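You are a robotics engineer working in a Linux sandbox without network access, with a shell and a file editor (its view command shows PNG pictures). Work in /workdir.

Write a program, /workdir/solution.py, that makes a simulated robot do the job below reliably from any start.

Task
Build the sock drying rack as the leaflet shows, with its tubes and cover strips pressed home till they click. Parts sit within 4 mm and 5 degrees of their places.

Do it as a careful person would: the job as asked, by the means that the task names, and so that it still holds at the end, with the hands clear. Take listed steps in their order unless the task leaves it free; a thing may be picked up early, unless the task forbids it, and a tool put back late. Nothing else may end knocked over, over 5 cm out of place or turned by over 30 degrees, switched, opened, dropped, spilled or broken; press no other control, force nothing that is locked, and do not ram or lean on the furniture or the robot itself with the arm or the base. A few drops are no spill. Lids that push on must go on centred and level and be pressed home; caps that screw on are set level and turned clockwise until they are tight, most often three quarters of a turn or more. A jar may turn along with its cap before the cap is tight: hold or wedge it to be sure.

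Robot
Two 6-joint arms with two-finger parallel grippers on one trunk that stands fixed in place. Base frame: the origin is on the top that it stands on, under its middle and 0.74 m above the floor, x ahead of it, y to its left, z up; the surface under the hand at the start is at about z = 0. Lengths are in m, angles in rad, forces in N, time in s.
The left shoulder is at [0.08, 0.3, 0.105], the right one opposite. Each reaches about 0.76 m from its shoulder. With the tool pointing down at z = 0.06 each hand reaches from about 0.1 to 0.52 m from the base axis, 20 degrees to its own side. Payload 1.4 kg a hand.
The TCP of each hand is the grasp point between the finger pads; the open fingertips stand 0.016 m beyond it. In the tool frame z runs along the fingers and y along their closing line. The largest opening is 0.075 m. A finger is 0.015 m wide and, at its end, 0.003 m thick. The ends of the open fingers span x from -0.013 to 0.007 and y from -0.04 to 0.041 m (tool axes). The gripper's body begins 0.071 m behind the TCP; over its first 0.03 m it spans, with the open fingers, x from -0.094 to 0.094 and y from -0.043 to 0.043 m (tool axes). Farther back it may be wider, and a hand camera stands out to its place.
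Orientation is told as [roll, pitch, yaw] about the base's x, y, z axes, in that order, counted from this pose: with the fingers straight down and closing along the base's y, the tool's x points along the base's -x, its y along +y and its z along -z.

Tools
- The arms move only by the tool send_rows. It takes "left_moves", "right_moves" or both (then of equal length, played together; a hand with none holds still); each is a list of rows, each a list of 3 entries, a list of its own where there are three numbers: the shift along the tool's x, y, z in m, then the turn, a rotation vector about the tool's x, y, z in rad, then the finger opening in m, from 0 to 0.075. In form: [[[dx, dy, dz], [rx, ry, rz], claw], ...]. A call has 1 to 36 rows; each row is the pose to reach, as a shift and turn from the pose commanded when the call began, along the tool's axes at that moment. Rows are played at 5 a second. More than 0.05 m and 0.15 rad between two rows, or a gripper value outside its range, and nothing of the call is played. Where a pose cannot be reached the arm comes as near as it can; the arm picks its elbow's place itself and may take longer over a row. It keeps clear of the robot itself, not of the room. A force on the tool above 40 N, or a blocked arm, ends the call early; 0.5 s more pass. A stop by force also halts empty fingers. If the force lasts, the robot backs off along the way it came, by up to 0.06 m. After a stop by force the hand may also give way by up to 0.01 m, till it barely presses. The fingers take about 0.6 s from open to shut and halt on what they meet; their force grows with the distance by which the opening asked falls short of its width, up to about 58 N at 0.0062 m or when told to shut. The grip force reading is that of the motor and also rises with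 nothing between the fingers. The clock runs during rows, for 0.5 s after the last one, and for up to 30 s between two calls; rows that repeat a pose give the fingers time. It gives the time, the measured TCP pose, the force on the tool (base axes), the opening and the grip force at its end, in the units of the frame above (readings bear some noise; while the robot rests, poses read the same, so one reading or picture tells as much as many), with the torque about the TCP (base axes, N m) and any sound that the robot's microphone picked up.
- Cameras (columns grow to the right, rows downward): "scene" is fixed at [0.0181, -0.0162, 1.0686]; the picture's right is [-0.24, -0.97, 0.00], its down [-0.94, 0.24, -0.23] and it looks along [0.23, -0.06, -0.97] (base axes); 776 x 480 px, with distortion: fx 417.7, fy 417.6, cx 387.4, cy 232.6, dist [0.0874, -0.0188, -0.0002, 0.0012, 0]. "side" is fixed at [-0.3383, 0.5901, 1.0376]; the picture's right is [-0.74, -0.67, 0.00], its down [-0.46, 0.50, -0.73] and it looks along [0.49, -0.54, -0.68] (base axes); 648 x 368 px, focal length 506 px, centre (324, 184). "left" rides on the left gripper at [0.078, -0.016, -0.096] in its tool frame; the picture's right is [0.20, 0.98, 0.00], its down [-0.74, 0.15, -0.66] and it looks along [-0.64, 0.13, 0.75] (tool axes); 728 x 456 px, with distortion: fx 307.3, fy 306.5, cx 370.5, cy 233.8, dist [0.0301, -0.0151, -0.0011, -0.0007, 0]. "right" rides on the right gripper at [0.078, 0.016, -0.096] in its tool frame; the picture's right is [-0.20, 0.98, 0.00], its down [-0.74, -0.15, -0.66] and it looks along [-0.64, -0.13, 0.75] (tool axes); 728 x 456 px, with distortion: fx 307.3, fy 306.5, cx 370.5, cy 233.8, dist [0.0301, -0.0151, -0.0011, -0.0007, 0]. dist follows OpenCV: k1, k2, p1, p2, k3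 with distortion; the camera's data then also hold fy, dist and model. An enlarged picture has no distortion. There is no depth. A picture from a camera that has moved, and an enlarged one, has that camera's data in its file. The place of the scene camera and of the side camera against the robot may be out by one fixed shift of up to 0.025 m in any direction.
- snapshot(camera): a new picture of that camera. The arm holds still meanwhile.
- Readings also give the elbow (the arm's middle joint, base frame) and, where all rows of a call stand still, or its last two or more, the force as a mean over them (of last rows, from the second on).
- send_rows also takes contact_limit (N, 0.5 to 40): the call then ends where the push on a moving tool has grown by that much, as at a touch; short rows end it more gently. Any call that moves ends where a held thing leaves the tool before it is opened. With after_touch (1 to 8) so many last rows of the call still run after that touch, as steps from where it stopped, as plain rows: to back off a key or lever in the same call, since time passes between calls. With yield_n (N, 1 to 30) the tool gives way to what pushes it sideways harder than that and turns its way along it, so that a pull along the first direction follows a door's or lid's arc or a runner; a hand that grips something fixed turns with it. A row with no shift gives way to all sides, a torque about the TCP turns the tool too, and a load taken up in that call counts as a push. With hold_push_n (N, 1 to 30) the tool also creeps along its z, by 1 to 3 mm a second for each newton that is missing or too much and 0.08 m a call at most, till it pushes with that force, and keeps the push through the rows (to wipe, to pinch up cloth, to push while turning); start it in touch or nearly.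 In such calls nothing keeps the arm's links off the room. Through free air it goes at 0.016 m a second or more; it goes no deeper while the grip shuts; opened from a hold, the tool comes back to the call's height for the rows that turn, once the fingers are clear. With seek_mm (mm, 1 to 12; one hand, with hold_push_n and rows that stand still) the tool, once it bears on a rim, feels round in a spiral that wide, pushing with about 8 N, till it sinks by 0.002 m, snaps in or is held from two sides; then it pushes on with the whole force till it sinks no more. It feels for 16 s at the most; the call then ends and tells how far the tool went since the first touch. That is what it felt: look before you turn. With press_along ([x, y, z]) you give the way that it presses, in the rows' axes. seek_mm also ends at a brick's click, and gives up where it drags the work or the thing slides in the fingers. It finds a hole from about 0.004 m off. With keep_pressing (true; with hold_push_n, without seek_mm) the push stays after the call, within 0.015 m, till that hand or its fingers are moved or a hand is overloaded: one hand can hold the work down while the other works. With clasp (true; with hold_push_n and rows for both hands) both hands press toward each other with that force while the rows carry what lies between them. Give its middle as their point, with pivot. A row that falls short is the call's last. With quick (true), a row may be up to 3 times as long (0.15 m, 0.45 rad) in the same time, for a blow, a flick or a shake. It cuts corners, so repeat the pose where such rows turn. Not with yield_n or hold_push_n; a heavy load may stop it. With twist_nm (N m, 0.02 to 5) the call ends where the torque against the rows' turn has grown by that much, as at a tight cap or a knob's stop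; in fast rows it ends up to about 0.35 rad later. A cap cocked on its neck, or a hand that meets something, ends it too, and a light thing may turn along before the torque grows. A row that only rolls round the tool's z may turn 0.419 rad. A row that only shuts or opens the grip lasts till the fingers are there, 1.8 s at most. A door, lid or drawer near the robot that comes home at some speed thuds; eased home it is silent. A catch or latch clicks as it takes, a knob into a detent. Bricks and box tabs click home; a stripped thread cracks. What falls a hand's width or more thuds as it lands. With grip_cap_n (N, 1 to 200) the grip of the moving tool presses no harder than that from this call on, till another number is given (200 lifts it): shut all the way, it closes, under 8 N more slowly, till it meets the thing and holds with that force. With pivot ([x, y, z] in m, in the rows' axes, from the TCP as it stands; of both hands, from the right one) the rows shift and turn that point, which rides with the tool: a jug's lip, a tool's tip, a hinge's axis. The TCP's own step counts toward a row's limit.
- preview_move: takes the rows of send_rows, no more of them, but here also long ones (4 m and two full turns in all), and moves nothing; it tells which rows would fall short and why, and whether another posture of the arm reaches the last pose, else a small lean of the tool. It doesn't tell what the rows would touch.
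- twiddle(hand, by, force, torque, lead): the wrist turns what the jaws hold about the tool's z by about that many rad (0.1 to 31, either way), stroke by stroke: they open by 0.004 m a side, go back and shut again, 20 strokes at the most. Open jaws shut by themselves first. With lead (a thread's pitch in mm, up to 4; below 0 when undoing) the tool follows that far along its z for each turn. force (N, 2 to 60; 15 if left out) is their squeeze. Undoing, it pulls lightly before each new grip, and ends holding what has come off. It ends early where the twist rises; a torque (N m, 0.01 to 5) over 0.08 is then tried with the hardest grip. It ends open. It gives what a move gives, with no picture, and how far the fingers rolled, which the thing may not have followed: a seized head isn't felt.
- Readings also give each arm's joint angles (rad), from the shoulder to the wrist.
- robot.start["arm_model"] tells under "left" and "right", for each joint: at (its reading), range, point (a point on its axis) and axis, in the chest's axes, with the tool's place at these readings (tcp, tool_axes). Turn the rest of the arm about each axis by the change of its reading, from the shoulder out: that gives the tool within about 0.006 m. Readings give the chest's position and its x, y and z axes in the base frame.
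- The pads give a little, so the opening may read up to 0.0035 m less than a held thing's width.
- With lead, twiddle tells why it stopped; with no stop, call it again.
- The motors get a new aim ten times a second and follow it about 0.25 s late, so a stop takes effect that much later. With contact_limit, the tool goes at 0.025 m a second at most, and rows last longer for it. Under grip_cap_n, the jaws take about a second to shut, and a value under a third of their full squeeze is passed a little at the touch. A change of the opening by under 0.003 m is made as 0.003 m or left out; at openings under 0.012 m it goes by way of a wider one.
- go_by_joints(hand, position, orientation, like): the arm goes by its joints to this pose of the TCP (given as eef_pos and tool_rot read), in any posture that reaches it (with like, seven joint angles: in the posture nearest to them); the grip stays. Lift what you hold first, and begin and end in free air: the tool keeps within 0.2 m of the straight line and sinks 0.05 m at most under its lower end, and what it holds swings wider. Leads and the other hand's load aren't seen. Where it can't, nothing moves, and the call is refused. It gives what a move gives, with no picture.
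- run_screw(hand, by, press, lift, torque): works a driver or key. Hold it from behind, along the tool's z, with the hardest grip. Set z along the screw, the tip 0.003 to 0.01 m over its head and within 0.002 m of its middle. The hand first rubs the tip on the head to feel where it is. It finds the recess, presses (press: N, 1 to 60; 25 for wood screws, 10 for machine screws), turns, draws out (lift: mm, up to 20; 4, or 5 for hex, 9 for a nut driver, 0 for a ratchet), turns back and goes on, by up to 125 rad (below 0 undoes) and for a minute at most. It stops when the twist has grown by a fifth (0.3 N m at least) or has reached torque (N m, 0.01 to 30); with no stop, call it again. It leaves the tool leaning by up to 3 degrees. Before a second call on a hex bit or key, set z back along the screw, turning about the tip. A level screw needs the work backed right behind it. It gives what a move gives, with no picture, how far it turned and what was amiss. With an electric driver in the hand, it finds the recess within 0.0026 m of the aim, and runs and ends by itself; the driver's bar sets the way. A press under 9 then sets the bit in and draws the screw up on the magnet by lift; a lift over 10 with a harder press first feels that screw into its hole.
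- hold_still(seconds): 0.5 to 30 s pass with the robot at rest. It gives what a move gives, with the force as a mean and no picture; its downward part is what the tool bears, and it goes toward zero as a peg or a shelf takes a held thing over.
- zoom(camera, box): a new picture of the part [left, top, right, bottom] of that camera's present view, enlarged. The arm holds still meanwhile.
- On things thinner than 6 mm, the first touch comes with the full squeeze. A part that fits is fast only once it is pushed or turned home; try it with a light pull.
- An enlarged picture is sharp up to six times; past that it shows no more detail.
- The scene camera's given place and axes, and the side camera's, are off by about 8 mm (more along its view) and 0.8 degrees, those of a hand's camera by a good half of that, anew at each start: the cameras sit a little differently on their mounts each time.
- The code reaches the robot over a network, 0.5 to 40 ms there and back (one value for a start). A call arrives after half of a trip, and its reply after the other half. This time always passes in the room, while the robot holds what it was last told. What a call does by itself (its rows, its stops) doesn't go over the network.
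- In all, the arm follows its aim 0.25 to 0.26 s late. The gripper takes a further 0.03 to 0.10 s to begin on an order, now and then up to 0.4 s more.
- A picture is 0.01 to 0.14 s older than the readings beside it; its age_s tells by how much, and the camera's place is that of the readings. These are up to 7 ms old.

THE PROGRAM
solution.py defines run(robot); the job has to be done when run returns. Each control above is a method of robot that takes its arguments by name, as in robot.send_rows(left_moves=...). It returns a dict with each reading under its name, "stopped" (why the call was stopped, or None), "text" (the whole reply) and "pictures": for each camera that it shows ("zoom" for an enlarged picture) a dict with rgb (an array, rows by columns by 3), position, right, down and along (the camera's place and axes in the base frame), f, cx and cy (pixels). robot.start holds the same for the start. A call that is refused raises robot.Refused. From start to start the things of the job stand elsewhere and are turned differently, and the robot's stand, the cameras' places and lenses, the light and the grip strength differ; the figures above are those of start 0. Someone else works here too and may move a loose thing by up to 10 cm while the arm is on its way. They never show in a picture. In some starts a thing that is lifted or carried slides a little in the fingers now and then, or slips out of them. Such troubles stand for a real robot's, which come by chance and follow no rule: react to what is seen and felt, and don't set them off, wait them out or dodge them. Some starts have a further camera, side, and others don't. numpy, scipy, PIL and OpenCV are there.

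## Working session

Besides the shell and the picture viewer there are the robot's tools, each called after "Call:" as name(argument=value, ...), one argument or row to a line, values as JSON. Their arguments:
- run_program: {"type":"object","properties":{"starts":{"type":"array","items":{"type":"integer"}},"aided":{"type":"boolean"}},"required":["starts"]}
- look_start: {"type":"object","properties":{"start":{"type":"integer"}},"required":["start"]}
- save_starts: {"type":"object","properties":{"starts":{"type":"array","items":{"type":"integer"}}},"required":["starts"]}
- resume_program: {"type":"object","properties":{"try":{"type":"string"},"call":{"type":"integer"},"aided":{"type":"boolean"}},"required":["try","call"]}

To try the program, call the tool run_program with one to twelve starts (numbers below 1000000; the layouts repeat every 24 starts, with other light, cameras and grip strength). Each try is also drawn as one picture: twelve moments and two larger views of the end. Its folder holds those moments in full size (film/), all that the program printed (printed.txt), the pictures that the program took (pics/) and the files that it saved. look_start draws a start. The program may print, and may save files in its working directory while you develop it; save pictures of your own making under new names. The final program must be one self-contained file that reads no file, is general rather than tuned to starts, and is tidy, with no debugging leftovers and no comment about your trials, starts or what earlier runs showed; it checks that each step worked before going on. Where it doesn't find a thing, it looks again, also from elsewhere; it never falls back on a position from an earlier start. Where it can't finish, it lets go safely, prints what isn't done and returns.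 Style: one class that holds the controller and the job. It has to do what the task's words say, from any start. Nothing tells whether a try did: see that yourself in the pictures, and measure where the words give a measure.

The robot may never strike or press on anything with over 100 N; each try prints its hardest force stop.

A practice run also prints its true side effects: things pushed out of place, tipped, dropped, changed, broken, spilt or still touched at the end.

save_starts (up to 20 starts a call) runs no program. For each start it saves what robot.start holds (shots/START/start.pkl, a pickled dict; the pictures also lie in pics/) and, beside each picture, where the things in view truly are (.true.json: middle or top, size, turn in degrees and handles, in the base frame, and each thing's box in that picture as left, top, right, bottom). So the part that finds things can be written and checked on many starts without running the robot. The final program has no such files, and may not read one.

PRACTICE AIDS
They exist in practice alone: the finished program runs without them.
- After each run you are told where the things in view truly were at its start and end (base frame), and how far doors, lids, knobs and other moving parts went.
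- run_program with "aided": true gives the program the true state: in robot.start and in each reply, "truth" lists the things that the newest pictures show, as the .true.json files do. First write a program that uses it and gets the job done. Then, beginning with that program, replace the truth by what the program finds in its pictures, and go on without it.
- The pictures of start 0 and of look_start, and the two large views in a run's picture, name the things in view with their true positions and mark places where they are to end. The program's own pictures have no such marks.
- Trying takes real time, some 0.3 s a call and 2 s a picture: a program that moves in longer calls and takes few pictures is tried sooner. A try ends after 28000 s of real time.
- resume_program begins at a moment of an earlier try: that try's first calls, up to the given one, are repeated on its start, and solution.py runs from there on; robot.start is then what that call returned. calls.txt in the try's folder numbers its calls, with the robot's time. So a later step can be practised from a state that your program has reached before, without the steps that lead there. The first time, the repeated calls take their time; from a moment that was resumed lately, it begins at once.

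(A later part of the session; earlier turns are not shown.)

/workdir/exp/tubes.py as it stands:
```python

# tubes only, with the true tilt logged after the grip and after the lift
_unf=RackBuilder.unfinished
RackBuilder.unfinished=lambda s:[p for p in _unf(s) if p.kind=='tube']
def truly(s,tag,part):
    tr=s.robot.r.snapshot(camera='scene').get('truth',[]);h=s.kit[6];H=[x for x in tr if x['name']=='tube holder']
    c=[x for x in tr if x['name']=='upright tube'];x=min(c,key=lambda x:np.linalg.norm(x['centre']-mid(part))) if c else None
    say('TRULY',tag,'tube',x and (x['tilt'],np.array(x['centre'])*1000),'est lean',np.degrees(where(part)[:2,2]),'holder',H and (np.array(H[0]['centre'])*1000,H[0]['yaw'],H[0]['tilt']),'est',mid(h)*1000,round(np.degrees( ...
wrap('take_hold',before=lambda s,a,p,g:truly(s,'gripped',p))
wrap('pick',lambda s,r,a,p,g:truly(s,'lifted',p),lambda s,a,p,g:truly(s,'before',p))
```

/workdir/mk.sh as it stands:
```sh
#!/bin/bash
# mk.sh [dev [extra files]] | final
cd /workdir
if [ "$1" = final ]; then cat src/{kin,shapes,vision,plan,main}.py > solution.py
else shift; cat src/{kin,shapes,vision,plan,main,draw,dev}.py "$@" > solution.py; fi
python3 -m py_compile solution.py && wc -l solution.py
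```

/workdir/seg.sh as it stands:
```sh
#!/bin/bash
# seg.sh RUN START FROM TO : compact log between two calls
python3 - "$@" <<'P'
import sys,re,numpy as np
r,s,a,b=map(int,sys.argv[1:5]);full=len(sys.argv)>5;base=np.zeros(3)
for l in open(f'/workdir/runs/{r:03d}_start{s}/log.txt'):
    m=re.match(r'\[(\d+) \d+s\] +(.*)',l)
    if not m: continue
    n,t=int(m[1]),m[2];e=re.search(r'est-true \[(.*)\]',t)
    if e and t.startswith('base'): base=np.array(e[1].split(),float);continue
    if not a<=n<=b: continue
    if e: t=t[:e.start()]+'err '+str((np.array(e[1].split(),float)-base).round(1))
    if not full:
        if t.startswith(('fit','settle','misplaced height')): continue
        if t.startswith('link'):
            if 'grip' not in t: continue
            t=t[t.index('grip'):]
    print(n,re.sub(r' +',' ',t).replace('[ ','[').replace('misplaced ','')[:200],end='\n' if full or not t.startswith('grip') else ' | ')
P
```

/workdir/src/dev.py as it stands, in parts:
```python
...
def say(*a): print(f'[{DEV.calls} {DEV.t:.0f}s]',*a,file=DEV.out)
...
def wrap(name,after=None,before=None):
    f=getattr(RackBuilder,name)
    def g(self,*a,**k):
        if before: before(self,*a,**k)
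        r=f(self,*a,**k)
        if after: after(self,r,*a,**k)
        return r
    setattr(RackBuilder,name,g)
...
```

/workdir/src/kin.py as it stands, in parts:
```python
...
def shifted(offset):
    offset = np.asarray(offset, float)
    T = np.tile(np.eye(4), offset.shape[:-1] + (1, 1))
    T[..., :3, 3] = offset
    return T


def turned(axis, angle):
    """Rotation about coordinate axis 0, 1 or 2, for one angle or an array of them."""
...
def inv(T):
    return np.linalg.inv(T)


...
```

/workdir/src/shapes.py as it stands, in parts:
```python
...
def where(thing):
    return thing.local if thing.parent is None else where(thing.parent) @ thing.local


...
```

Call:
run_program(
  starts=[2060,1028,2612,2708],
  aided=true,
)

```text
start 2060: the program ran to its end; ended at 486 s after 265 calls; force stops 0; side effects: none; picture: runs/045_start2060/film.png
truly, at the start (base frame, m): rack base middle [0.202, 0.007, 0.017], turned 98.0 degrees; notched rail middle [0.323, -0.392, 0.024], turned -176.0 degrees; notched rail middle [0.399, -0.282, 0.024], turned -1.0 degrees; drying rod middle [0.279, 0.324, 0.023], turned -63.0 degrees; drying rod middle [0.309, 0.34, 0.023], turned -63.0 degrees; drying rod middle [0.339, 0.355, 0.023], turned -63.0 degrees; drying rod middle [0.37, 0.371, 0.023], turned -63.0 degrees; drying rod middle [0.4, 0.386, 0.023], turned -63.0 degrees; drying rod middle [0.43, 0.401, 0.023], turned -63.0 degrees; upright tube middle [0.475, -0.223, 0.085], turned -88.0 degrees; upright tube middle [0.477, -0.283, 0.085], turned -88.0 degrees; upright tube middle [0.479, -0.343, 0.085], turned -85.0 degrees; upright tube middle [0.482, -0.402, 0.085], turned -88.0 degrees; cover strip middle [0.154, -0.315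, 0.005], turned 173.0 degrees; cover strip middle [0.258, -0.283, 0.005], turned -7.0 degrees; tube holder middle [0.479, -0.312, 0.016], turned -88.0 degrees
truly, at the end (base frame, m): rack base middle [0.202, 0.007, 0.017], turned 98.0 degrees; notched rail middle [0.323, -0.392, 0.024], turned -176.0 degrees; notched rail middle [0.399, -0.282, 0.024], turned -1.0 degrees; drying rod middle [0.279, 0.324, 0.023], turned -63.0 degrees; drying rod middle [0.309, 0.34, 0.023], turned -63.0 degrees; drying rod middle [0.339, 0.355, 0.023], turned -63.0 degrees; drying rod middle [0.37, 0.371, 0.023], turned -63.0 degrees; drying rod middle [0.4, 0.386, 0.023], turned -63.0 degrees; drying rod middle [0.43, 0.401, 0.023], turned -63.0 degrees; upright tube middle [0.262, 0.128, 0.086], turned 38.0 degrees; upright tube middle [0.111, 0.108, 0.086], turned 105.0 degrees; upright tube middle [0.141, -0.114, 0.086], turned -88.0 degrees; upright tube middle [0.292, -0.094, 0.086], turned -4.0 degrees; cover strip middle [0.154, -0.315, 0.005], turned 173.0 degrees; cover strip middle [0.258, -0.283, 0.005], turned -7.0 degrees
real 698 cpu 39 {'send_rows': (143, 533), 'snapshotscene': (7, 7), 'zoomscene': (47, 49), 'snapshotleft': (8, 13), 'snapshotright': (32, 30), 'zoomleft': (16, 13)}

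start 1028: the program ran to its end; ended at 498 s after 264 calls; force stops 0; side effects: none; picture: runs/045_start1028/film.png
truly, at the start (base frame, m): rack base middle [0.202, 0.007, 0.017], turned 98.0 degrees; notched rail middle [0.323, -0.392, 0.024], turned -176.0 degrees; notched rail middle [0.399, -0.282, 0.024], turned -1.0 degrees; drying rod middle [0.279, 0.324, 0.023], turned -63.0 degrees; drying rod middle [0.309, 0.34, 0.023], turned -63.0 degrees; drying rod middle [0.339, 0.355, 0.023], turned -63.0 degrees; drying rod middle [0.37, 0.371, 0.023], turned -63.0 degrees; drying rod middle [0.4, 0.386, 0.023], turned -63.0 degrees; drying rod middle [0.43, 0.401, 0.023], turned -63.0 degrees; upright tube middle [0.475, -0.223, 0.085], turned -88.0 degrees; upright tube middle [0.477, -0.283, 0.085], turned -88.0 degrees; upright tube middle [0.479, -0.343, 0.085], turned -85.0 degrees; upright tube middle [0.482, -0.402, 0.085], turned -88.0 degrees; cover strip middle [0.154, -0.315, 0.005], turned 173.0 degrees; cover strip middle [0.258, -0.283, 0.005], turned -7.0 degrees; tube holder middle [0.479, -0.312, 0.016], turned -88.0 degrees
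truly, at the end (base frame, m): rack base middle [0.202, 0.007, 0.017], turned 98.0 degrees; notched rail middle [0.323, -0.392, 0.024], turned -176.0 degrees; notched rail middle [0.399, -0.282, 0.024], turned -1.0 degrees; drying rod middle [0.279, 0.324, 0.023], turned -63.0 degrees; drying rod middle [0.309, 0.34, 0.023], turned -63.0 degrees; drying rod middle [0.339, 0.355, 0.023], turned -63.0 degrees; drying rod middle [0.37, 0.371, 0.023], turned -63.0 degrees; drying rod middle [0.4, 0.386, 0.023], turned -63.0 degrees; drying rod middle [0.43, 0.401, 0.023], turned -63.0 degrees; upright tube middle [0.142, -0.114, 0.086], turned -37.0 degrees; upright tube middle [0.263, 0.128, 0.086], turned 22.0 degrees; upright tube middle [0.292, -0.094, 0.086], turned 17.0 degrees; upright tube middle [0.112, 0.108, 0.086], turned 121.0 degrees; cover strip middle [0.154, -0.315, 0.005], turned 173.0 degrees; cover strip middle [0.258, -0.283, 0.005], turned -7.0 degrees
real 698 cpu 38 {'send_rows': (141, 535), 'snapshotscene': (8, 8), 'zoomscene': (47, 48), 'snapshotleft': (8, 12), 'snapshotright': (32, 30), 'zoomleft': (16, 12)}

start 2612: the program ran to its end; ended at 488 s after 265 calls; force stops 0; side effects: none; picture: runs/045_start2612/film.png
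truly, at the start (base frame, m): rack base middle [0.202, 0.007, 0.017], turned 98.0 degrees; notched rail middle [0.323, -0.392, 0.024], turned -176.0 degrees; notched rail middle [0.399, -0.282, 0.024], turned -1.0 degrees; drying rod middle [0.279, 0.324, 0.023], turned -63.0 degrees; drying rod middle [0.309, 0.34, 0.023], turned -63.0 degrees; drying rod middle [0.339, 0.355, 0.023], turned -63.0 degrees; drying rod middle [0.37, 0.371, 0.023], turned -63.0 degrees; drying rod middle [0.4, 0.386, 0.023], turned -63.0 degrees; drying rod middle [0.43, 0.401, 0.023], turned -63.0 degrees; upright tube middle [0.475, -0.223, 0.085], turned -88.0 degrees; upright tube middle [0.477, -0.283, 0.085], turned -88.0 degrees; upright tube middle [0.479, -0.343, 0.085], turned -85.0 degrees; upright tube middle [0.482, -0.402, 0.085], turned -88.0 degrees; cover strip middle [0.154, -0.315, 0.005], turned 173.0 degrees; cover strip middle [0.258, -0.283, 0.005], turned -7.0 degrees; tube holder middle [0.479, -0.312, 0.016], turned -88.0 degrees
truly, at the end (base frame, m): rack base middle [0.202, 0.007, 0.017], turned 98.0 degrees; notched rail middle [0.323, -0.392, 0.024], turned -176.0 degrees; notched rail middle [0.399, -0.282, 0.024], turned -1.0 degrees; drying rod middle [0.279, 0.324, 0.023], turned -63.0 degrees; drying rod middle [0.309, 0.34, 0.023], turned -63.0 degrees; drying rod middle [0.339, 0.355, 0.023], turned -63.0 degrees; drying rod middle [0.37, 0.371, 0.023], turned -63.0 degrees; drying rod middle [0.4, 0.386, 0.023], turned -63.0 degrees; drying rod middle [0.43, 0.401, 0.023], turned -63.0 degrees; upright tube middle [0.262, 0.128, 0.086], turned 39.0 degrees; upright tube middle [0.293, -0.094, 0.086], turned -51.0 degrees; upright tube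 middle [0.112, 0.107, 0.086], turned 108.0 degrees; upright tube middle [0.142, -0.114, 0.086], turned -104.0 degrees; cover strip middle [0.154, -0.315, 0.005], turned 173.0 degrees; cover strip middle [0.258, -0.283, 0.005], turned -7.0 degrees
real 689 cpu 39 {'send_rows': (141, 526), 'snapshotscene': (7, 7), 'zoomscene': (47, 47), 'snapshotleft': (8, 12), 'snapshotright': (33, 30), 'zoomleft': (17, 13)}

start 2708: the program ran to its end; ended at 497 s after 264 calls; force stops 0; side effects: none; picture: runs/045_start2708/film.png
truly, at the start (base frame, m): rack base middle [0.202, 0.007, 0.017], turned 98.0 degrees; notched rail middle [0.323, -0.392, 0.024], turned -176.0 degrees; notched rail middle [0.399, -0.282, 0.024], turned -1.0 degrees; drying rod middle [0.279, 0.324, 0.023], turned -63.0 degrees; drying rod middle [0.309, 0.34, 0.023], turned -63.0 degrees; drying rod middle [0.339, 0.355, 0.023], turned -63.0 degrees; drying rod middle [0.37, 0.371, 0.023], turned -63.0 degrees; drying rod middle [0.4, 0.386, 0.023], turned -63.0 degrees; drying rod middle [0.43, 0.401, 0.023], turned -63.0 degrees; upright tube middle [0.475, -0.223, 0.085], turned -88.0 degrees; upright tube middle [0.477, -0.283, 0.085], turned -88.0 degrees; upright tube middle [0.479, -0.343, 0.085], turned -86.0 degrees; upright tube middle [0.482, -0.402, 0.085], turned -88.0 degrees; cover strip middle [0.154, -0.315, 0.005], turned 173.0 degrees; cover strip middle [0.258, -0.283, 0.005], turned -7.0 degrees; tube holder middle [0.479, -0.312, 0.016], turned -88.0 degrees
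truly, at the end (base frame, m): rack base middle [0.202, 0.007, 0.017], turned 98.0 degrees; notched rail middle [0.323, -0.392, 0.024], turned -176.0 degrees; notched rail middle [0.399, -0.282, 0.024], turned -1.0 degrees; drying rod middle [0.279, 0.324, 0.023], turned -63.0 degrees; drying rod middle [0.309, 0.34, 0.023], turned -63.0 degrees; drying rod middle [0.339, 0.355, 0.023], turned -63.0 degrees; drying rod middle [0.37, 0.371, 0.023], turned -63.0 degrees; drying rod middle [0.4, 0.386, 0.023], turned -63.0 degrees; drying rod middle [0.43, 0.401, 0.023], turned -63.0 degrees; upright tube middle [0.263, 0.128, 0.086], turned 38.0 degrees; upright tube middle [0.292, -0.094, 0.086], turned 15.0 degrees; upright tube middle [0.112, 0.108, 0.086], turned 111.0 degrees; upright tube middle [0.142, -0.114, 0.086], turned -26.0 degrees; cover strip middle [0.154, -0.315, 0.005], turned 173.0 degrees; cover strip middle [0.258, -0.283, 0.005], turned -7.0 degrees
real 706 cpu 37 {'send_rows': (145, 550), 'snapshotscene': (7, 7), 'zoomscene': (40, 39), 'snapshotleft': (8, 11), 'snapshotright': (34, 32), 'zoomleft': (18, 14)}
```

```bash
cd /workdir; for s in 2060 1028 2612 2708; do echo == $s; grep -h "TRULY gr\|TRULY li\|!!" runs/045_start$s/log.txt | sed 's/array//g' | cut -c1-200; done; ./seg.sh 45 2060 108 126 full
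```

```text
== 2060
[76 153s] TRULY gripped tube (1, ([ 476., -222.,   85.])) est lean [-0.  0.] holder (([ 479., -312.,   16.]), -88.0, 0) est [ 485.7 -292.1   16. ] -87.7
[79 155s] TRULY lifted tube (2, ([ 476., -222.,  142.])) est lean [1.6 0.2] holder (([ 479., -312.,   16.]), -88.0, 0) est [ 485.7 -292.    16. ] -87.7
[117 230s] TRULY gripped tube (2, ([ 484., -404.,   85.])) est lean [-0.  0.] holder (([ 479., -312.,   16.]), -88.0, 0) est [ 485.8 -292.    16. ] -87.7
[120 232s] TRULY lifted tube (2, ([ 483., -404.,  146.])) est lean [ 1.  -1.2] holder (([ 479., -312.,   16.]), -88.0, 0) est [ 485.8 -292.    16. ] -87.7
[167 319s] TRULY gripped tube (3, ([ 483., -341.,   85.])) est lean [-0.  0.] holder (([ 479., -312.,   16.]), -88.0, 0) est [ 485.8 -292.    16. ] -87.7
[170 321s] TRULY lifted tube (3, ([ 482., -340.,  149.])) est lean [2.1 1.8] holder (([ 479., -312.,   16.]), -88.0, 0) est [ 485.8 -292.    16. ] -87.7
[210 406s] TRULY gripped tube (1, ([ 479., -282.,   85.])) est lean [-0.  0.] holder (([ 479., -312.,   16.]), -88.0, 0) est [ 485.8 -292.    16. ] -87.7
[213 409s] TRULY lifted tube (0, ([ 479., -282.,  153.])) est lean [-0.3 -0.5] holder (([ 479., -312.,   16.]), -88.0, 0) est [ 486.1 -291.9   16. ] -87.8
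== 1028
[77 154s] TRULY gripped tube (1, ([ 479., -344.,   85.])) est lean [-0.  0.] holder (([ 479., -312.,   16.]), -88.0, 0) est [ 495. -315.   16.] -88.0
[80 156s] TRULY lifted tube (1, ([ 479., -344.,  150.])) est lean [-0.2 -0.8] holder (([ 479., -312.,   16.]), -88.0, 0) est [ 494.9 -315.1   16. ] -88.0
[125 245s] TRULY gripped tube (1, ([ 478., -284.,   85.])) est lean [-0.  0.] holder (([ 479., -313.,   16.]), -88.0, 0) est [ 494.9 -315.    16. ] -88.0
[128 247s] TRULY lifted tube (2, ([ 478., -284.,  142.])) est lean [ 1.7 -0.5] holder (([ 479., -313.,   16.]), -88.0, 0) est [ 495.  -315.2   16. ] -88.0
[164 324s] TRULY gripped tube (2, ([ 477., -224.,   85.])) est lean [-0.  0.] holder (([ 479., -312.,   16.]), -88.0, 0) est [ 494.9 -315.1   16. ] -88.0
[167 326s] TRULY lifted tube (2, ([ 476., -224.,  150.])) est lean [ 0.7 -1.1] holder (([ 479., -312.,   16.]), -88.0, 0) est [ 494.9 -315.1   16. ] -88.1
[211 418s] TRULY gripped tube (1, ([ 485., -403.,   85.])) est lean [-0.  0.] holder (([ 479., -312.,   16.]), -87.0, 0) est [ 495.  -315.3   16. ] -88.1
[214 421s] TRULY lifted tube (1, ([ 483., -403.,  151.])) est lean [ 0.2 -0.9] holder (([ 479., -312.,   16.]), -87.0, 0) est [ 495.7 -315.2   16. ] -87.7
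== 2612
[76 156s] TRULY gripped tube (1, ([ 476., -222.,   85.])) est lean [-0.  0.] holder (([ 479., -312.,   16.]), -88.0, 0) est [ 493.6 -296.6   16. ] -87.9
[79 158s] TRULY lifted tube (2, ([ 476., -222.,  142.])) est lean [0.9 0.5] holder (([ 479., -312.,   16.]), -88.0, 0) est [ 493.7 -296.7   16. ] -88.0
[122 242s] TRULY gripped tube (1, ([ 479., -282.,   85.])) est lean [-0.  0.] holder (([ 479., -312.,   16.]), -88.0, 0) est [ 493.7 -296.6   16. ] -88.0
[125 244s] TRULY lifted tube (1, ([ 477., -282.,  150.])) est lean [ 0.3 -0.8] holder (([ 479., -312.,   16.]), -88.0, 0) est [ 493.7 -296.7   16. ] -88.0
[172 337s] TRULY gripped tube (2, ([ 485., -402.,   85.])) est lean [-0.  0.] holder (([ 479., -313.,   16.]), -88.0, 0) est [ 493.7 -296.6   16. ] -88.0
[175 339s] TRULY lifted tube (2, ([ 485., -402.,  151.])) est lean [1.3 1.2] holder (([ 479., -313.,   16.]), -88.0, 0) est [ 493.8 -297.    16. ] -88.0
[217 420s] TRULY gripped tube (1, ([ 480., -343.,   85.])) est lean [-0.  0.] holder (([ 479., -313.,   16.]), -88.0, 0) est [ 493.7 -297.1   16. ] -88.0
[220 422s] TRULY lifted tube (1, ([ 480., -343.,  153.])) est lean [-0.9 -0.7] holder (([ 479., -313.,   16.]), -88.0, 0) est [ 493.8 -297.1   16. ] -87.9
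== 2708
[68 150s] TRULY gripped tube (1, ([ 477., -222.,   85.])) est lean [0. 0.] holder (([ 479., -312.,   16.]), -88.0, 0) est [ 485.9 -324.4   16. ] -87.6
[71 153s] TRULY lifted tube (2, ([ 476., -222.,  141.])) est lean [1.9 0.6] holder (([ 479., -312.,   16.]), -88.0, 0) est [ 485.8 -324.4   16. ] -87.5
[115 241s] TRULY gripped tube (1, ([ 479., -283.,   85.])) est lean [0. 0.] holder (([ 479., -312.,   16.]), -88.0, 0) est [ 485.9 -324.5   16. ] -87.5
[118 243s] TRULY lifted tube (2, ([ 478., -283.,  139.])) est lean [2.2 0. ] holder (([ 479., -312.,   16.]), -88.0, 0) est [ 485.8 -324.4   16. ] -87.5
[165 333s] TRULY gripped tube (1, ([ 482., -343.,   85.])) est lean [-0.  0.] holder (([ 479., -312.,   16.]), -88.0, 0) est [ 485.9 -324.4   16. ] -87.5
[168 335s] TRULY lifted tube (1, ([ 481., -343.,  150.])) est lean [ 0.4 -0.6] holder (([ 479., -312.,   16.]), -88.0, 0) est [ 486.4 -324.2   16. ] -87.4
[217 432s] TRULY gripped tube (1, ([ 484., -403.,   85.])) est lean [0. 0.] holder (([ 480., -312.,   16.]), -88.0, 0) est [ 486.6 -324.2   16. ] -87.4
[220 434s] TRULY lifted tube (1, ([ 483., -403.,  152.])) est lean [-0.7 -0.7] holder (([ 480., -312.,   16.]), -87.0, 0) est [ 486.8 -324.    16. ] -87.2
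110 settle [0.7 0.4 0.5 -0.1 -1.8 -0.9]
112 fit 46 right: holder 0.91/47 tube 0.96/332 | scene: holder 0.86/71 rail 1.00/219 strip 1.00/29 tube 0.95/77
112 link [1.5 -1. -0.5 -0.3 -0. 3.6] tube [-0. 0.5 0.4 -0. 0. 0. ] holder [0. 0.1 -0. 0. 0. 0.2]
112 tube true [482. -402. 85.] tilt 0 err [0.9 -1.4 0.5]
112 holder true [479. -312. 16.] tilt 0 err [-0.3 -1.4 0. ]
112 pick tube [0.6 -0. 0.3 0.6 -0. 0.3]
116 glide [2. -0.8 3.3 -6.6 -14. -8.2] F [-2.7, 0.3, 4.8] gap 0.0459 trail [-1.7 -0.6 -3. ] [-2.8 -1.2 -2. ] [-3. -1.1 -1.8] [-3.4 -1.1 -1.8]
117 TRULY gripped tube (2, array([484., -404., 85.])) est lean [-0. 0.] holder (array([479., -312., 16.]), -88.0, 0) est [485.8 -292. 16. ] -87.7
118 glide [-0. -0.5 -2. 2. 7.1 -1.4] F [-4.7, 2.0, -3.4] gap 0.0149
120 fit 47 right: holder 0.92/26 tube 0.98/248 | scene: holder 0.86/79 rail 1.00/249 strip 1.00/31 tube 0.98/198
120 link [-0.3 0.4 -0.2 -1.4 -2.9 -2. ] holder [-0. -0. -0. -0. -0. -0.2] grip [-0.5 -0.6 -0.3 1.4 15.5 -29.1]
120 holder true [479. -312. 16.] tilt 0 err [-0.3 -1.4 0. ]
120 tube true [484. -404. 146.] tilt 2 err [-0.2 -1.7 1.1]
120 TRULY lifted tube (2, array([483., -404., 146.])) est lean [1. -1.2] holder (array([479., -312., 16.]), -88.0, 0) est [485.8 -292. 16. ] -87.7
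120 ==== PLACE tube [112. 76. 6.] [299.2 -72.1 6. ]
120 turn [0. 0. 180.] q [54. -2. 200. 90. -56. -103.] guard [160.2]
124 watcher True [-43.9 156.2 184.7] [-1.8 -0.6 2.2 1.3 -0.4 -1.9]
```

```bash
cd /workdir; cat > exp/jam.py <<'P'

# grips each tube askew at its first try
def upright(s,a,p,g):
    if p.parent is s.kit[6]: p.local=shifted(p.local[:3,3])
wrap('pick',before=upright)
def askew(s,r,a,loose=(),*k,**kw):
    if len(loose)==2 and loose[1] is s.kit[6] and loose[0].failures==0:
        p=loose[0];T=where(p);p.local=inv(where(p.parent))@shifted(T[:3,3])@turned(0,.058)@turned(1,-.058)@shifted(-T[:3,3])@T
wrap('look',askew)
wrap('has_come_along',lambda s,r,*a:(say('!! ALONG',r),truly(s,'checked',s.part)))
wrap('release',lambda s,r,*a:truly(s,'released',s.part))
P
./mk.sh dev exp/tubes.py exp/jam.py
```

```text
2125 solution.py
```

Call:
run_program(
  starts=[2060,1028,5,10],
  aided=true,
)

```text
start 2060: the program ran to its end; ended at 488 s after 275 calls; force stops 0; side effects: none; picture: runs/046_start2060/film.png
truly, at the start (base frame, m): rack base middle [0.202, 0.007, 0.017], turned 98.0 degrees; notched rail middle [0.323, -0.392, 0.024], turned -176.0 degrees; notched rail middle [0.399, -0.282, 0.024], turned -1.0 degrees; drying rod middle [0.279, 0.324, 0.023], turned -63.0 degrees; drying rod middle [0.309, 0.34, 0.023], turned -63.0 degrees; drying rod middle [0.339, 0.355, 0.023], turned -63.0 degrees; drying rod middle [0.37, 0.371, 0.023], turned -63.0 degrees; drying rod middle [0.4, 0.386, 0.023], turned -63.0 degrees; drying rod middle [0.43, 0.401, 0.023], turned -63.0 degrees; upright tube middle [0.475, -0.223, 0.085], turned -88.0 degrees; upright tube middle [0.477, -0.283, 0.085], turned -88.0 degrees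; upright tube middle [0.479, -0.343, 0.085], turned -85.0 degrees; upright tube middle [0.482, -0.402, 0.085], turned -88.0 degrees; cover strip middle [0.154, -0.315, 0.005], turned 173.0 degrees; cover strip middle [0.258, -0.283, 0.005], turned -7.0 degrees; tube holder middle [0.479, -0.312, 0.016], turned -88.0 degrees
truly, at the end (base frame, m): rack base middle [0.202, 0.007, 0.017], turned 98.0 degrees; notched rail middle [0.323, -0.392, 0.024], turned -176.0 degrees; notched rail middle [0.399, -0.282, 0.024], turned -1.0 degrees; drying rod middle [0.279, 0.324, 0.023], turned -63.0 degrees; drying rod middle [0.309, 0.34, 0.023], turned -63.0 degrees; drying rod middle [0.339, 0.355, 0.023], turned -63.0 degrees; drying rod middle [0.37, 0.371, 0.023], turned -63.0 degrees; drying rod middle [0.4, 0.386, 0.023], turned -63.0 degrees; drying rod middle [0.43, 0.401, 0.023], turned -63.0 degrees; upright tube middle [0.263, 0.128, 0.086], turned 38.0 degrees; upright tube middle [0.292, -0.094, 0.086], turned -95.0 degrees; upright tube middle [0.112, 0.108, 0.086], turned 119.0 degrees; upright tube middle [0.142, -0.114, 0.086], turned -84.0 degrees; cover strip middle [0.154, -0.315, 0.005], turned 173.0 degrees; cover strip middle [0.258, -0.283, 0.005], turned -7.0 degrees
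real 677 cpu 41 {'send_rows': (136, 516), 'snapshotscene': (7, 6), 'zoomscene': (50, 42), 'snapshotleft': (8, 9), 'snapshotright': (35, 30), 'zoomleft': (19, 12)}

start 1028: the program ran to its end; ended at 485 s after 269 calls; force stops 0; side effects: none; picture: runs/046_start1028/film.png
truly, at the start (base frame, m): rack base middle [0.202, 0.007, 0.017], turned 98.0 degrees; notched rail middle [0.323, -0.392, 0.024], turned -176.0 degrees; notched rail middle [0.399, -0.282, 0.024], turned -1.0 degrees; drying rod middle [0.279, 0.324, 0.023], turned -63.0 degrees; drying rod middle [0.309, 0.34, 0.023], turned -63.0 degrees; drying rod middle [0.339, 0.355, 0.023], turned -63.0 degrees; drying rod middle [0.37, 0.371, 0.023], turned -63.0 degrees; drying rod middle [0.4, 0.386, 0.023], turned -63.0 degrees; drying rod middle [0.43, 0.401, 0.023], turned -63.0 degrees; upright tube middle [0.475, -0.223, 0.085], turned -88.0 degrees; upright tube middle [0.477, -0.283, 0.085], turned -88.0 degrees; upright tube middle [0.479, -0.343, 0.085], turned -85.0 degrees; upright tube middle [0.482, -0.402, 0.085], turned -88.0 degrees; cover strip middle [0.154, -0.315, 0.005], turned 173.0 degrees; cover strip middle [0.258, -0.283, 0.005], turned -7.0 degrees; tube holder middle [0.479, -0.312, 0.016], turned -88.0 degrees
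truly, at the end (base frame, m): rack base middle [0.202, 0.007, 0.017], turned 98.0 degrees; notched rail middle [0.323, -0.392, 0.024], turned -176.0 degrees; notched rail middle [0.399, -0.282, 0.024], turned -1.0 degrees; drying rod middle [0.279, 0.324, 0.023], turned -63.0 degrees; drying rod middle [0.309, 0.34, 0.023], turned -63.0 degrees; drying rod middle [0.339, 0.355, 0.023], turned -63.0 degrees; drying rod middle [0.37, 0.371, 0.023], turned -63.0 degrees; drying rod middle [0.4, 0.386, 0.023], turned -63.0 degrees; drying rod middle [0.43, 0.401, 0.023], turned -63.0 degrees; upright tube middle [0.262, 0.128, 0.086], turned 39.0 degrees; upright tube middle [0.292, -0.094, 0.086], turned 63.0 degrees; upright tube middle [0.111, 0.108, 0.086], turned 120.0 degrees; upright tube middle [0.142, -0.114, 0.086], turned -109.0 degrees; cover strip middle [0.154, -0.315, 0.005], turned 173.0 degrees; cover strip middle [0.258, -0.283, 0.005], turned -7.0 degrees
real 656 cpu 38 {'send_rows': (141, 503), 'snapshotscene': (8, 7), 'zoomscene': (46, 42), 'snapshotleft': (8, 10), 'snapshotright': (31, 25), 'zoomleft': (15, 10)}

start 5: the program ran to its end; ended at 493 s after 276 calls; force stops 0; side effects: none; picture: runs/046_start5/film.png
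truly, at the start (base frame, m): rack base middle [0.28, -0.192, 0.017], turned -102.0 degrees; notched rail middle [0.446, -0.163, 0.024], turned 0.0 degrees; notched rail middle [0.355, -0.505, 0.024], turned -180.0 degrees; drying rod middle [0.213, 0.182, 0.023], turned -110.0 degrees; drying rod middle [0.245, 0.171, 0.023], turned -110.0 degrees; drying rod middle [0.277, 0.16, 0.023], turned -110.0 degrees; drying rod middle [0.31, 0.148, 0.023], turned -110.0 degrees; drying rod middle [0.342, 0.137, 0.023], turned -110.0 degrees; drying rod middle [0.374, 0.126, 0.023], turned -110.0 degrees; upright tube middle [0.488, -0.384, 0.085], turned -95.0 degrees; upright tube middle [0.483, -0.444, 0.085], turned -95.0 degrees; upright tube middle [0.478, -0.504, 0.085], turned -95.0 degrees; upright tube middle [0.473, -0.563, 0.085], turned -95.0 degrees; cover strip middle [0.133, -0.495, 0.005], turned -167.0 degrees; cover strip middle [0.254, -0.474, 0.005], turned -4.0 degrees; rod rest middle [0.294, 0.154, 0.013], turned -110.0 degrees
truly, at the end (base frame, m): rack base middle [0.28, -0.192, 0.017], turned -102.0 degrees; notched rail middle [0.446, -0.163, 0.024], turned 0.0 degrees; notched rail middle [0.355, -0.505, 0.024], turned -180.0 degrees; drying rod middle [0.213, 0.182, 0.023], turned -110.0 degrees; drying rod middle [0.245, 0.171, 0.023], turned -110.0 degrees; drying rod middle [0.277, 0.16, 0.023], turned -110.0 degrees; drying rod middle [0.31, 0.148, 0.023], turned -110.0 degrees; drying rod middle [0.342, 0.137, 0.023], turned -110.0 degrees; drying rod middle [0.374, 0.126, 0.023], turned -110.0 degrees; upright tube middle [0.183, -0.287, 0.086], turned -112.0 degrees; upright tube middle [0.228, -0.067, 0.086], turned 0.0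 degrees; upright tube middle [0.332, -0.317, 0.086], turned -42.0 degrees; upright tube middle [0.377, -0.098, 0.086], turned -129.0 degrees; cover strip middle [0.133, -0.495, 0.005], turned -167.0 degrees; cover strip middle [0.254, -0.474, 0.005], turned -4.0 degrees
real 673 cpu 39 {'send_rows': (143, 519), 'snapshotscene': (7, 6), 'zoomscene': (42, 35), 'snapshotleft': (8, 8), 'snapshotright': (36, 30), 'zoomleft': (20, 14)}

start 10: the program ran to its end; ended at 458 s after 257 calls; force stops 0; side effects: none; picture: runs/046_start10/film.png
truly, at the start (base frame, m): rack base middle [0.243, -0.343, 0.017], turned -91.0 degrees; notched rail middle [0.055, -0.646, 0.024], turned -8.0 degrees; notched rail middle [0.276, -0.751, 0.024], turned -177.0 degrees; drying rod middle [0.221, 0.005, 0.023], turned -95.0 degrees; drying rod middle [0.254, 0.002, 0.023], turned -95.0 degrees; drying rod middle [0.288, -0.001, 0.023], turned -95.0 degrees; drying rod middle [0.322, -0.004, 0.023], turned -95.0 degrees; drying rod middle [0.356, -0.007, 0.023], turned -95.0 degrees; drying rod middle [0.39, -0.01, 0.023], turned -95.0 degrees; upright tube middle [0.408, -0.585, 0.085], turned -67.0 degrees; upright tube middle [0.431, -0.64, 0.085], turned -67.0 degrees; upright tube middle [0.455, -0.695, 0.085], turned -67.0 degrees; upright tube middle [0.478, -0.751, 0.085], turned -67.0 degrees; cover strip middle [0.123, -0.619, 0.005], turned -7.0 degrees; cover strip middle [0.223, -0.615, 0.005], turned 5.0 degrees; small hanger middle [0.397, 0.375, 0.005], turned -90.0 degrees
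truly, at the end (base frame, m): rack base middle [0.241, -0.341, 0.017], turned -92.0 degrees; notched rail middle [0.055, -0.646, 0.024], turned -8.0 degrees; notched rail middle [0.276, -0.751, 0.024], turned -177.0 degrees; drying rod middle [0.221, 0.005, 0.023], turned -95.0 degrees; drying rod middle [0.254, 0.002, 0.023], turned -95.0 degrees; drying rod middle [0.288, -0.001, 0.023], turned -95.0 degrees; drying rod middle [0.322, -0.004, 0.023], turned -95.0 degrees; drying rod middle [0.356, -0.007, 0.023], turned -95.0 degrees; drying rod middle [0.39, -0.01, 0.023], turned -95.0 degrees; upright tube middle [0.169, -0.227, 0.086], turned 38.0 degrees; upright tube middle [0.161, -0.451, 0.086], turned 171.0 degrees; upright tube middle [0.32, -0.232, 0.086], turned -101.0 degrees; upright tube middle [0.313, -0.456, 0.086], turned -21.0 degrees; cover strip middle [0.123, -0.619, 0.005], turned -7.0 degrees; cover strip middle [0.223, -0.615, 0.005], turned 5.0 degrees
real 639 cpu 40 {'send_rows': (132, 493), 'snapshotscene': (7, 6), 'zoomscene': (40, 33), 'snapshotleft': (8, 9), 'snapshotright': (33, 28), 'zoomleft': (17, 11)}
```

```bash
cd /workdir; for s in 2060 1028 5 10; do echo == $s; grep -h "TRULY gr\|TRULY li\|TRULY rel\|!!" runs/046_start$s/log.txt | sed 's/array//g' | cut -c1-200; done
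```

```text
== 2060
[74 152s] TRULY gripped tube (3, ([ 475., -226.,   85.])) est lean [-3.3 -3.3] holder (([ 479., -312.,   16.]), -88.0, 0) est [ 485.4 -290.8   16. ] -87.6
[77 154s] !! ALONG False
[77 154s] TRULY lifted tube (3, ([ 475., -226.,  142.])) est lean [-1.1 -2.9] holder (([ 478., -313.,   16.]), -88.0, 0) est [ 485.  -290.9   16. ] -87.3
[107 201s] TRULY released tube (0, ([263., 128.,  86.])) est lean [-0. -0.] holder [] est [ 485.  -290.9   16. ] -87.3
[121 237s] TRULY gripped tube (3, ([ 477., -287.,   85.])) est lean [-3.3 -3.3] holder (([ 478., -313.,   16.]), -88.0, 0) est [ 485.  -290.9   16. ] -87.4
[124 239s] !! ALONG False
[124 239s] TRULY lifted tube (3, ([ 477., -287.,  144.])) est lean [-0.  -3.4] holder (([ 475., -313.,   16.]), -86.0, 0) est [ 481.9 -291.3   16. ] -85.9
[150 282s] TRULY released tube (0, ([292., -94.,  86.])) est lean [0. 0.] holder [] est [ 481.9 -291.3   16. ] -85.9
[166 325s] TRULY gripped tube (2, ([ 483., -404.,   85.])) est lean [-3.3 -3.3] holder (([ 475., -313.,   16.]), -86.0, 0) est [ 481.9 -291.3   16. ] -85.9
[169 327s] !! ALONG False
[169 327s] TRULY lifted tube (2, ([ 482., -404.,  152.])) est lean [ 0.4 -1.4] holder (([ 475., -313.,   16.]), -86.0, 0) est [ 481.9 -291.3   16. ] -85.9
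[196 374s] TRULY released tube (0, ([ 142., -114.,   86.])) est lean [0. 0.] holder [] est [ 481.9 -291.3   16. ] -85.9
[212 413s] TRULY gripped tube (4, ([ 475., -347.,   85.])) est lean [-3.3 -3.3] holder (([ 476., -313.,   16.]), -86.0, 0) est [ 481.9 -291.4   16. ] -85.9
[215 415s] !! ALONG False
[215 415s] TRULY lifted tube (5, ([ 475., -347.,  149.])) est lean [-3.  -3.7] holder (([ 471., -313.,   16.]), -85.0, 0) est [ 477.8 -291.4   16. ] -84.8
[249 470s] TRULY released tube (0, ([112., 108.,  86.])) est lean [ 0. -0.] holder [] est [ 477.8 -291.4   16. ] -84.8
== 1028
[77 152s] TRULY gripped tube (3, ([ 475., -227.,   85.])) est lean [-3.3 -3.3] holder (([ 479., -313.,   16.]), -88.0, 0) est [ 495. -315.   16.] -88.0
[80 154s] !! ALONG False
[80 154s] TRULY lifted tube (3, ([ 474., -227.,  142.])) est lean [-0.6 -3.1] holder (([ 477., -313.,   16.]), -87.0, 0) est [ 493.4 -315.8   16. ] -87.2
[106 198s] TRULY released tube (0, ([263., 128.,  86.])) est lean [0. 0.] holder [] est [ 493.4 -315.8   16. ] -87.2
[121 235s] TRULY gripped tube (5, ([ 473., -289.,   85.])) est lean [-3.3 -3.3] holder (([ 477., -313.,   16.]), -87.0, 0) est [ 493.3 -315.8   16. ] -87.3
[124 238s] !! ALONG False
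[124 238s] TRULY lifted tube (5, ([ 472., -289.,  148.])) est lean [-2.7 -4.9] holder (([ 476., -313.,   16.]), -86.0, 0) est [ 492.  -315.7   16. ] -86.6
[147 280s] TRULY released tube (0, ([292., -94.,  86.])) est lean [-0.  0.] holder (([ 476., -313.,   16.]), -86.0, 0) est [ 492.  -315.7   16. ] -86.6
[164 318s] TRULY gripped tube (2, ([ 484., -405.,   85.])) est lean [-3.3 -3.3] holder (([ 476., -313.,   16.]), -86.0, 0) est [ 492.  -315.7   16. ] -86.5
[167 320s] !! ALONG False
[167 320s] TRULY lifted tube (2, ([ 482., -404.,  152.])) est lean [-2.6 -1.9] holder (([ 476., -313.,   16.]), -86.0, 0) est [ 492.2 -315.8   16. ] -86.5
[195 367s] TRULY released tube (0, ([ 142., -114.,   86.])) est lean [0. 0.] holder [] est [ 492.2 -315.8   16. ] -86.5
[212 411s] TRULY gripped tube (4, ([ 476., -347.,   85.])) est lean [-3.3 -3.3] holder (([ 476., -313.,   16.]), -86.0, 0) est [ 492.1 -316.    16.1] -86.6
[215 413s] !! ALONG False
[215 413s] TRULY lifted tube (5, ([ 475., -347.,  150.])) est lean [-3.9 -3.6] holder (([ 473., -313.,   16.]), -85.0, 0) est [ 489.5 -315.9   16.1] -85.4
[242 463s] TRULY released tube (0, ([111., 108.,  86.])) est lean [ 0. -0.] holder [] est [ 489.5 -315.9   16.1] -85.4
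== 5
[66 140s] TRULY gripped tube (3, ([ 474., -568.,   85.])) est lean [-3.3 -3.3] holder (([ 480., -474.,   16.]), -95.0, 0) est [ 482.  -487.5   16. ] 85.8
[69 142s] !! ALONG False
[69 142s] TRULY lifted tube (3, ([ 472., -567.,  153.])) est lean [-1.8 -2.7] holder (([ 480., -475.,   16.]), -95.0, 0) est [ 482.  -488.5   16. ] 85.8
[96 189s] TRULY released tube (0, ([377., -98.,  86.])) est lean [-0. -0.] holder [] est [ 482.  -488.5   16. ] 85.8
[111 226s] TRULY gripped tube (3, ([ 478., -508.,   85.])) est lean [-3.3 -3.3] holder (([ 480., -475.,   16.]), -95.0, 0) est [ 482.  -488.4   16. ] 85.8
[114 228s] !! ALONG False
[114 228s] TRULY lifted tube (3, ([ 478., -508.,  149.])) est lean [-1.5 -2.9] holder (([ 480., -475.,   16.]), -95.0, 0) est [ 481.9 -488.8   16. ] 85.8
[140 275s] TRULY released tube (0, ([ 332., -317.,   86.])) est lean [0. 0.] holder (([ 480., -475.,   16.]), -95.0, 0) est [ 481.9 -488.8   16. ] 85.8
[156 314s] TRULY gripped tube (3, ([ 484., -449.,   85.])) est lean [-3.3 -3.3] holder (([ 480., -475.,   16.]), -95.0, 0) est [ 482.  -488.8   16. ] 85.8
[159 316s] !! ALONG False
[159 316s] TRULY lifted tube (4, ([ 483., -449.,  141.])) est lean [-0.6 -3.3] holder (([ 477., -474.,   16.]), -93.0, 0) est [ 479.  -487.9   16. ] 87.2
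[187 366s] TRULY released tube (0, ([228., -67.,  86.])) est lean [0. 0.] holder [] est [ 479.  -487.9   16. ] 87.2
[204 408s] TRULY gripped tube (3, ([ 482., -389.,   85.])) est lean [-3.3 -3.3] holder (([ 477., -475.,   16.]), -93.0, 0) est [ 479.1 -487.9   16. ] 87.2
[207 410s] !! ALONG False
[207 410s] TRULY lifted tube (3, ([ 480., -388.,  154.])) est lean [-2.7 -2.3] holder (([ 477., -475.,   16.]), -93.0, 0) est [ 479.  -488.7   16. ] 87.3
[250 474s] TRULY released tube (0, ([ 183., -287.,   86.])) est lean [0. 0.] holder [] est [ 479.  -488.7   16. ] 87.3
== 10
[63 124s] TRULY gripped tube (3, ([ 455., -700.,   85.])) est lean [-3.3 -3.3] holder (([ 444., -669.,   16.]), -67.0, 0) est [ 443.7 -682.2   16. ] -66.8
[66 126s] !! ALONG False
[66 126s] TRULY lifted tube (4, ([ 456., -701.,  142.])) est lean [-1.1 -3.1] holder (([ 444., -669.,   16.]), -67.0, 0) est [ 444.2 -683.4   16. ] -66.7
[93 176s] TRULY released tube (0, ([ 321., -232.,   86.])) est lean [-0.  0.] holder [] est [ 444.2 -683.4   16. ] -66.7
[109 214s] TRULY gripped tube (5, ([ 476., -757.,   86.])) est lean [-3.3 -3.3] holder (([ 443., -669.,   16.]), -67.0, 1) est [ 444.3 -683.3   16. ] -66.7
[112 216s] !! ALONG False
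[112 216s] TRULY lifted tube (4, ([ 475., -756.,  157.])) est lean [-4.2 -2.1] holder (([ 443., -669.,   16.]), -67.0, 0) est [ 443.9 -683.4   16. ] -66.9
[142 269s] TRULY released tube (0, ([ 318., -456.,   86.])) est lean [-0.  0.] holder (([ 443., -669.,   16.]), -67.0, 0) est [ 443.9 -683.4   16. ] -66.9
[159 307s] TRULY gripped tube (3, ([ 432., -644.,   85.])) est lean [-3.3 -3.3] holder (([ 443., -669.,   16.]), -67.0, 0) est [ 444.1 -683.3   16. ] -66.8
[162 309s] !! ALONG False
[162 309s] TRULY lifted tube (3, ([ 432., -644.,  153.])) est lean [-2.9 -2.5] holder (([ 443., -669.,   16.]), -67.0, 0) est [ 444.  -683.3   16. ] -66.8
[189 356s] TRULY released tube (0, ([ 165., -454.,   86.])) est lean [0. 0.] holder [] est [ 444.  -683.3   16. ] -66.8
[203 392s] TRULY gripped tube (5, ([ 409., -591.,   85.])) est lean [-3.3 -3.3] holder (([ 443., -669.,   16.]), -67.0, 0) est [ 443.4 -683.3   16. ] -67.1
[206 394s] !! ALONG False
[206 394s] TRULY lifted tube (4, ([ 409., -592.,  153.])) est lean [-1.6 -3.2] holder (([ 444., -669.,   16.]), -68.0, 0) est [ 444.4 -684.    16. ] -67.2
[231 433s] TRULY released tube (0, ([ 169., -227.,   86.])) est lean [0. 0.] holder [] est [ 444.4 -684.    16. ] -67.2
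```

```bash
cd /workdir; sed -i 's/\.058/.095/g' exp/jam.py; ./mk.sh dev exp/tubes.py exp/jam.py
```

```text
2125 solution.py
```

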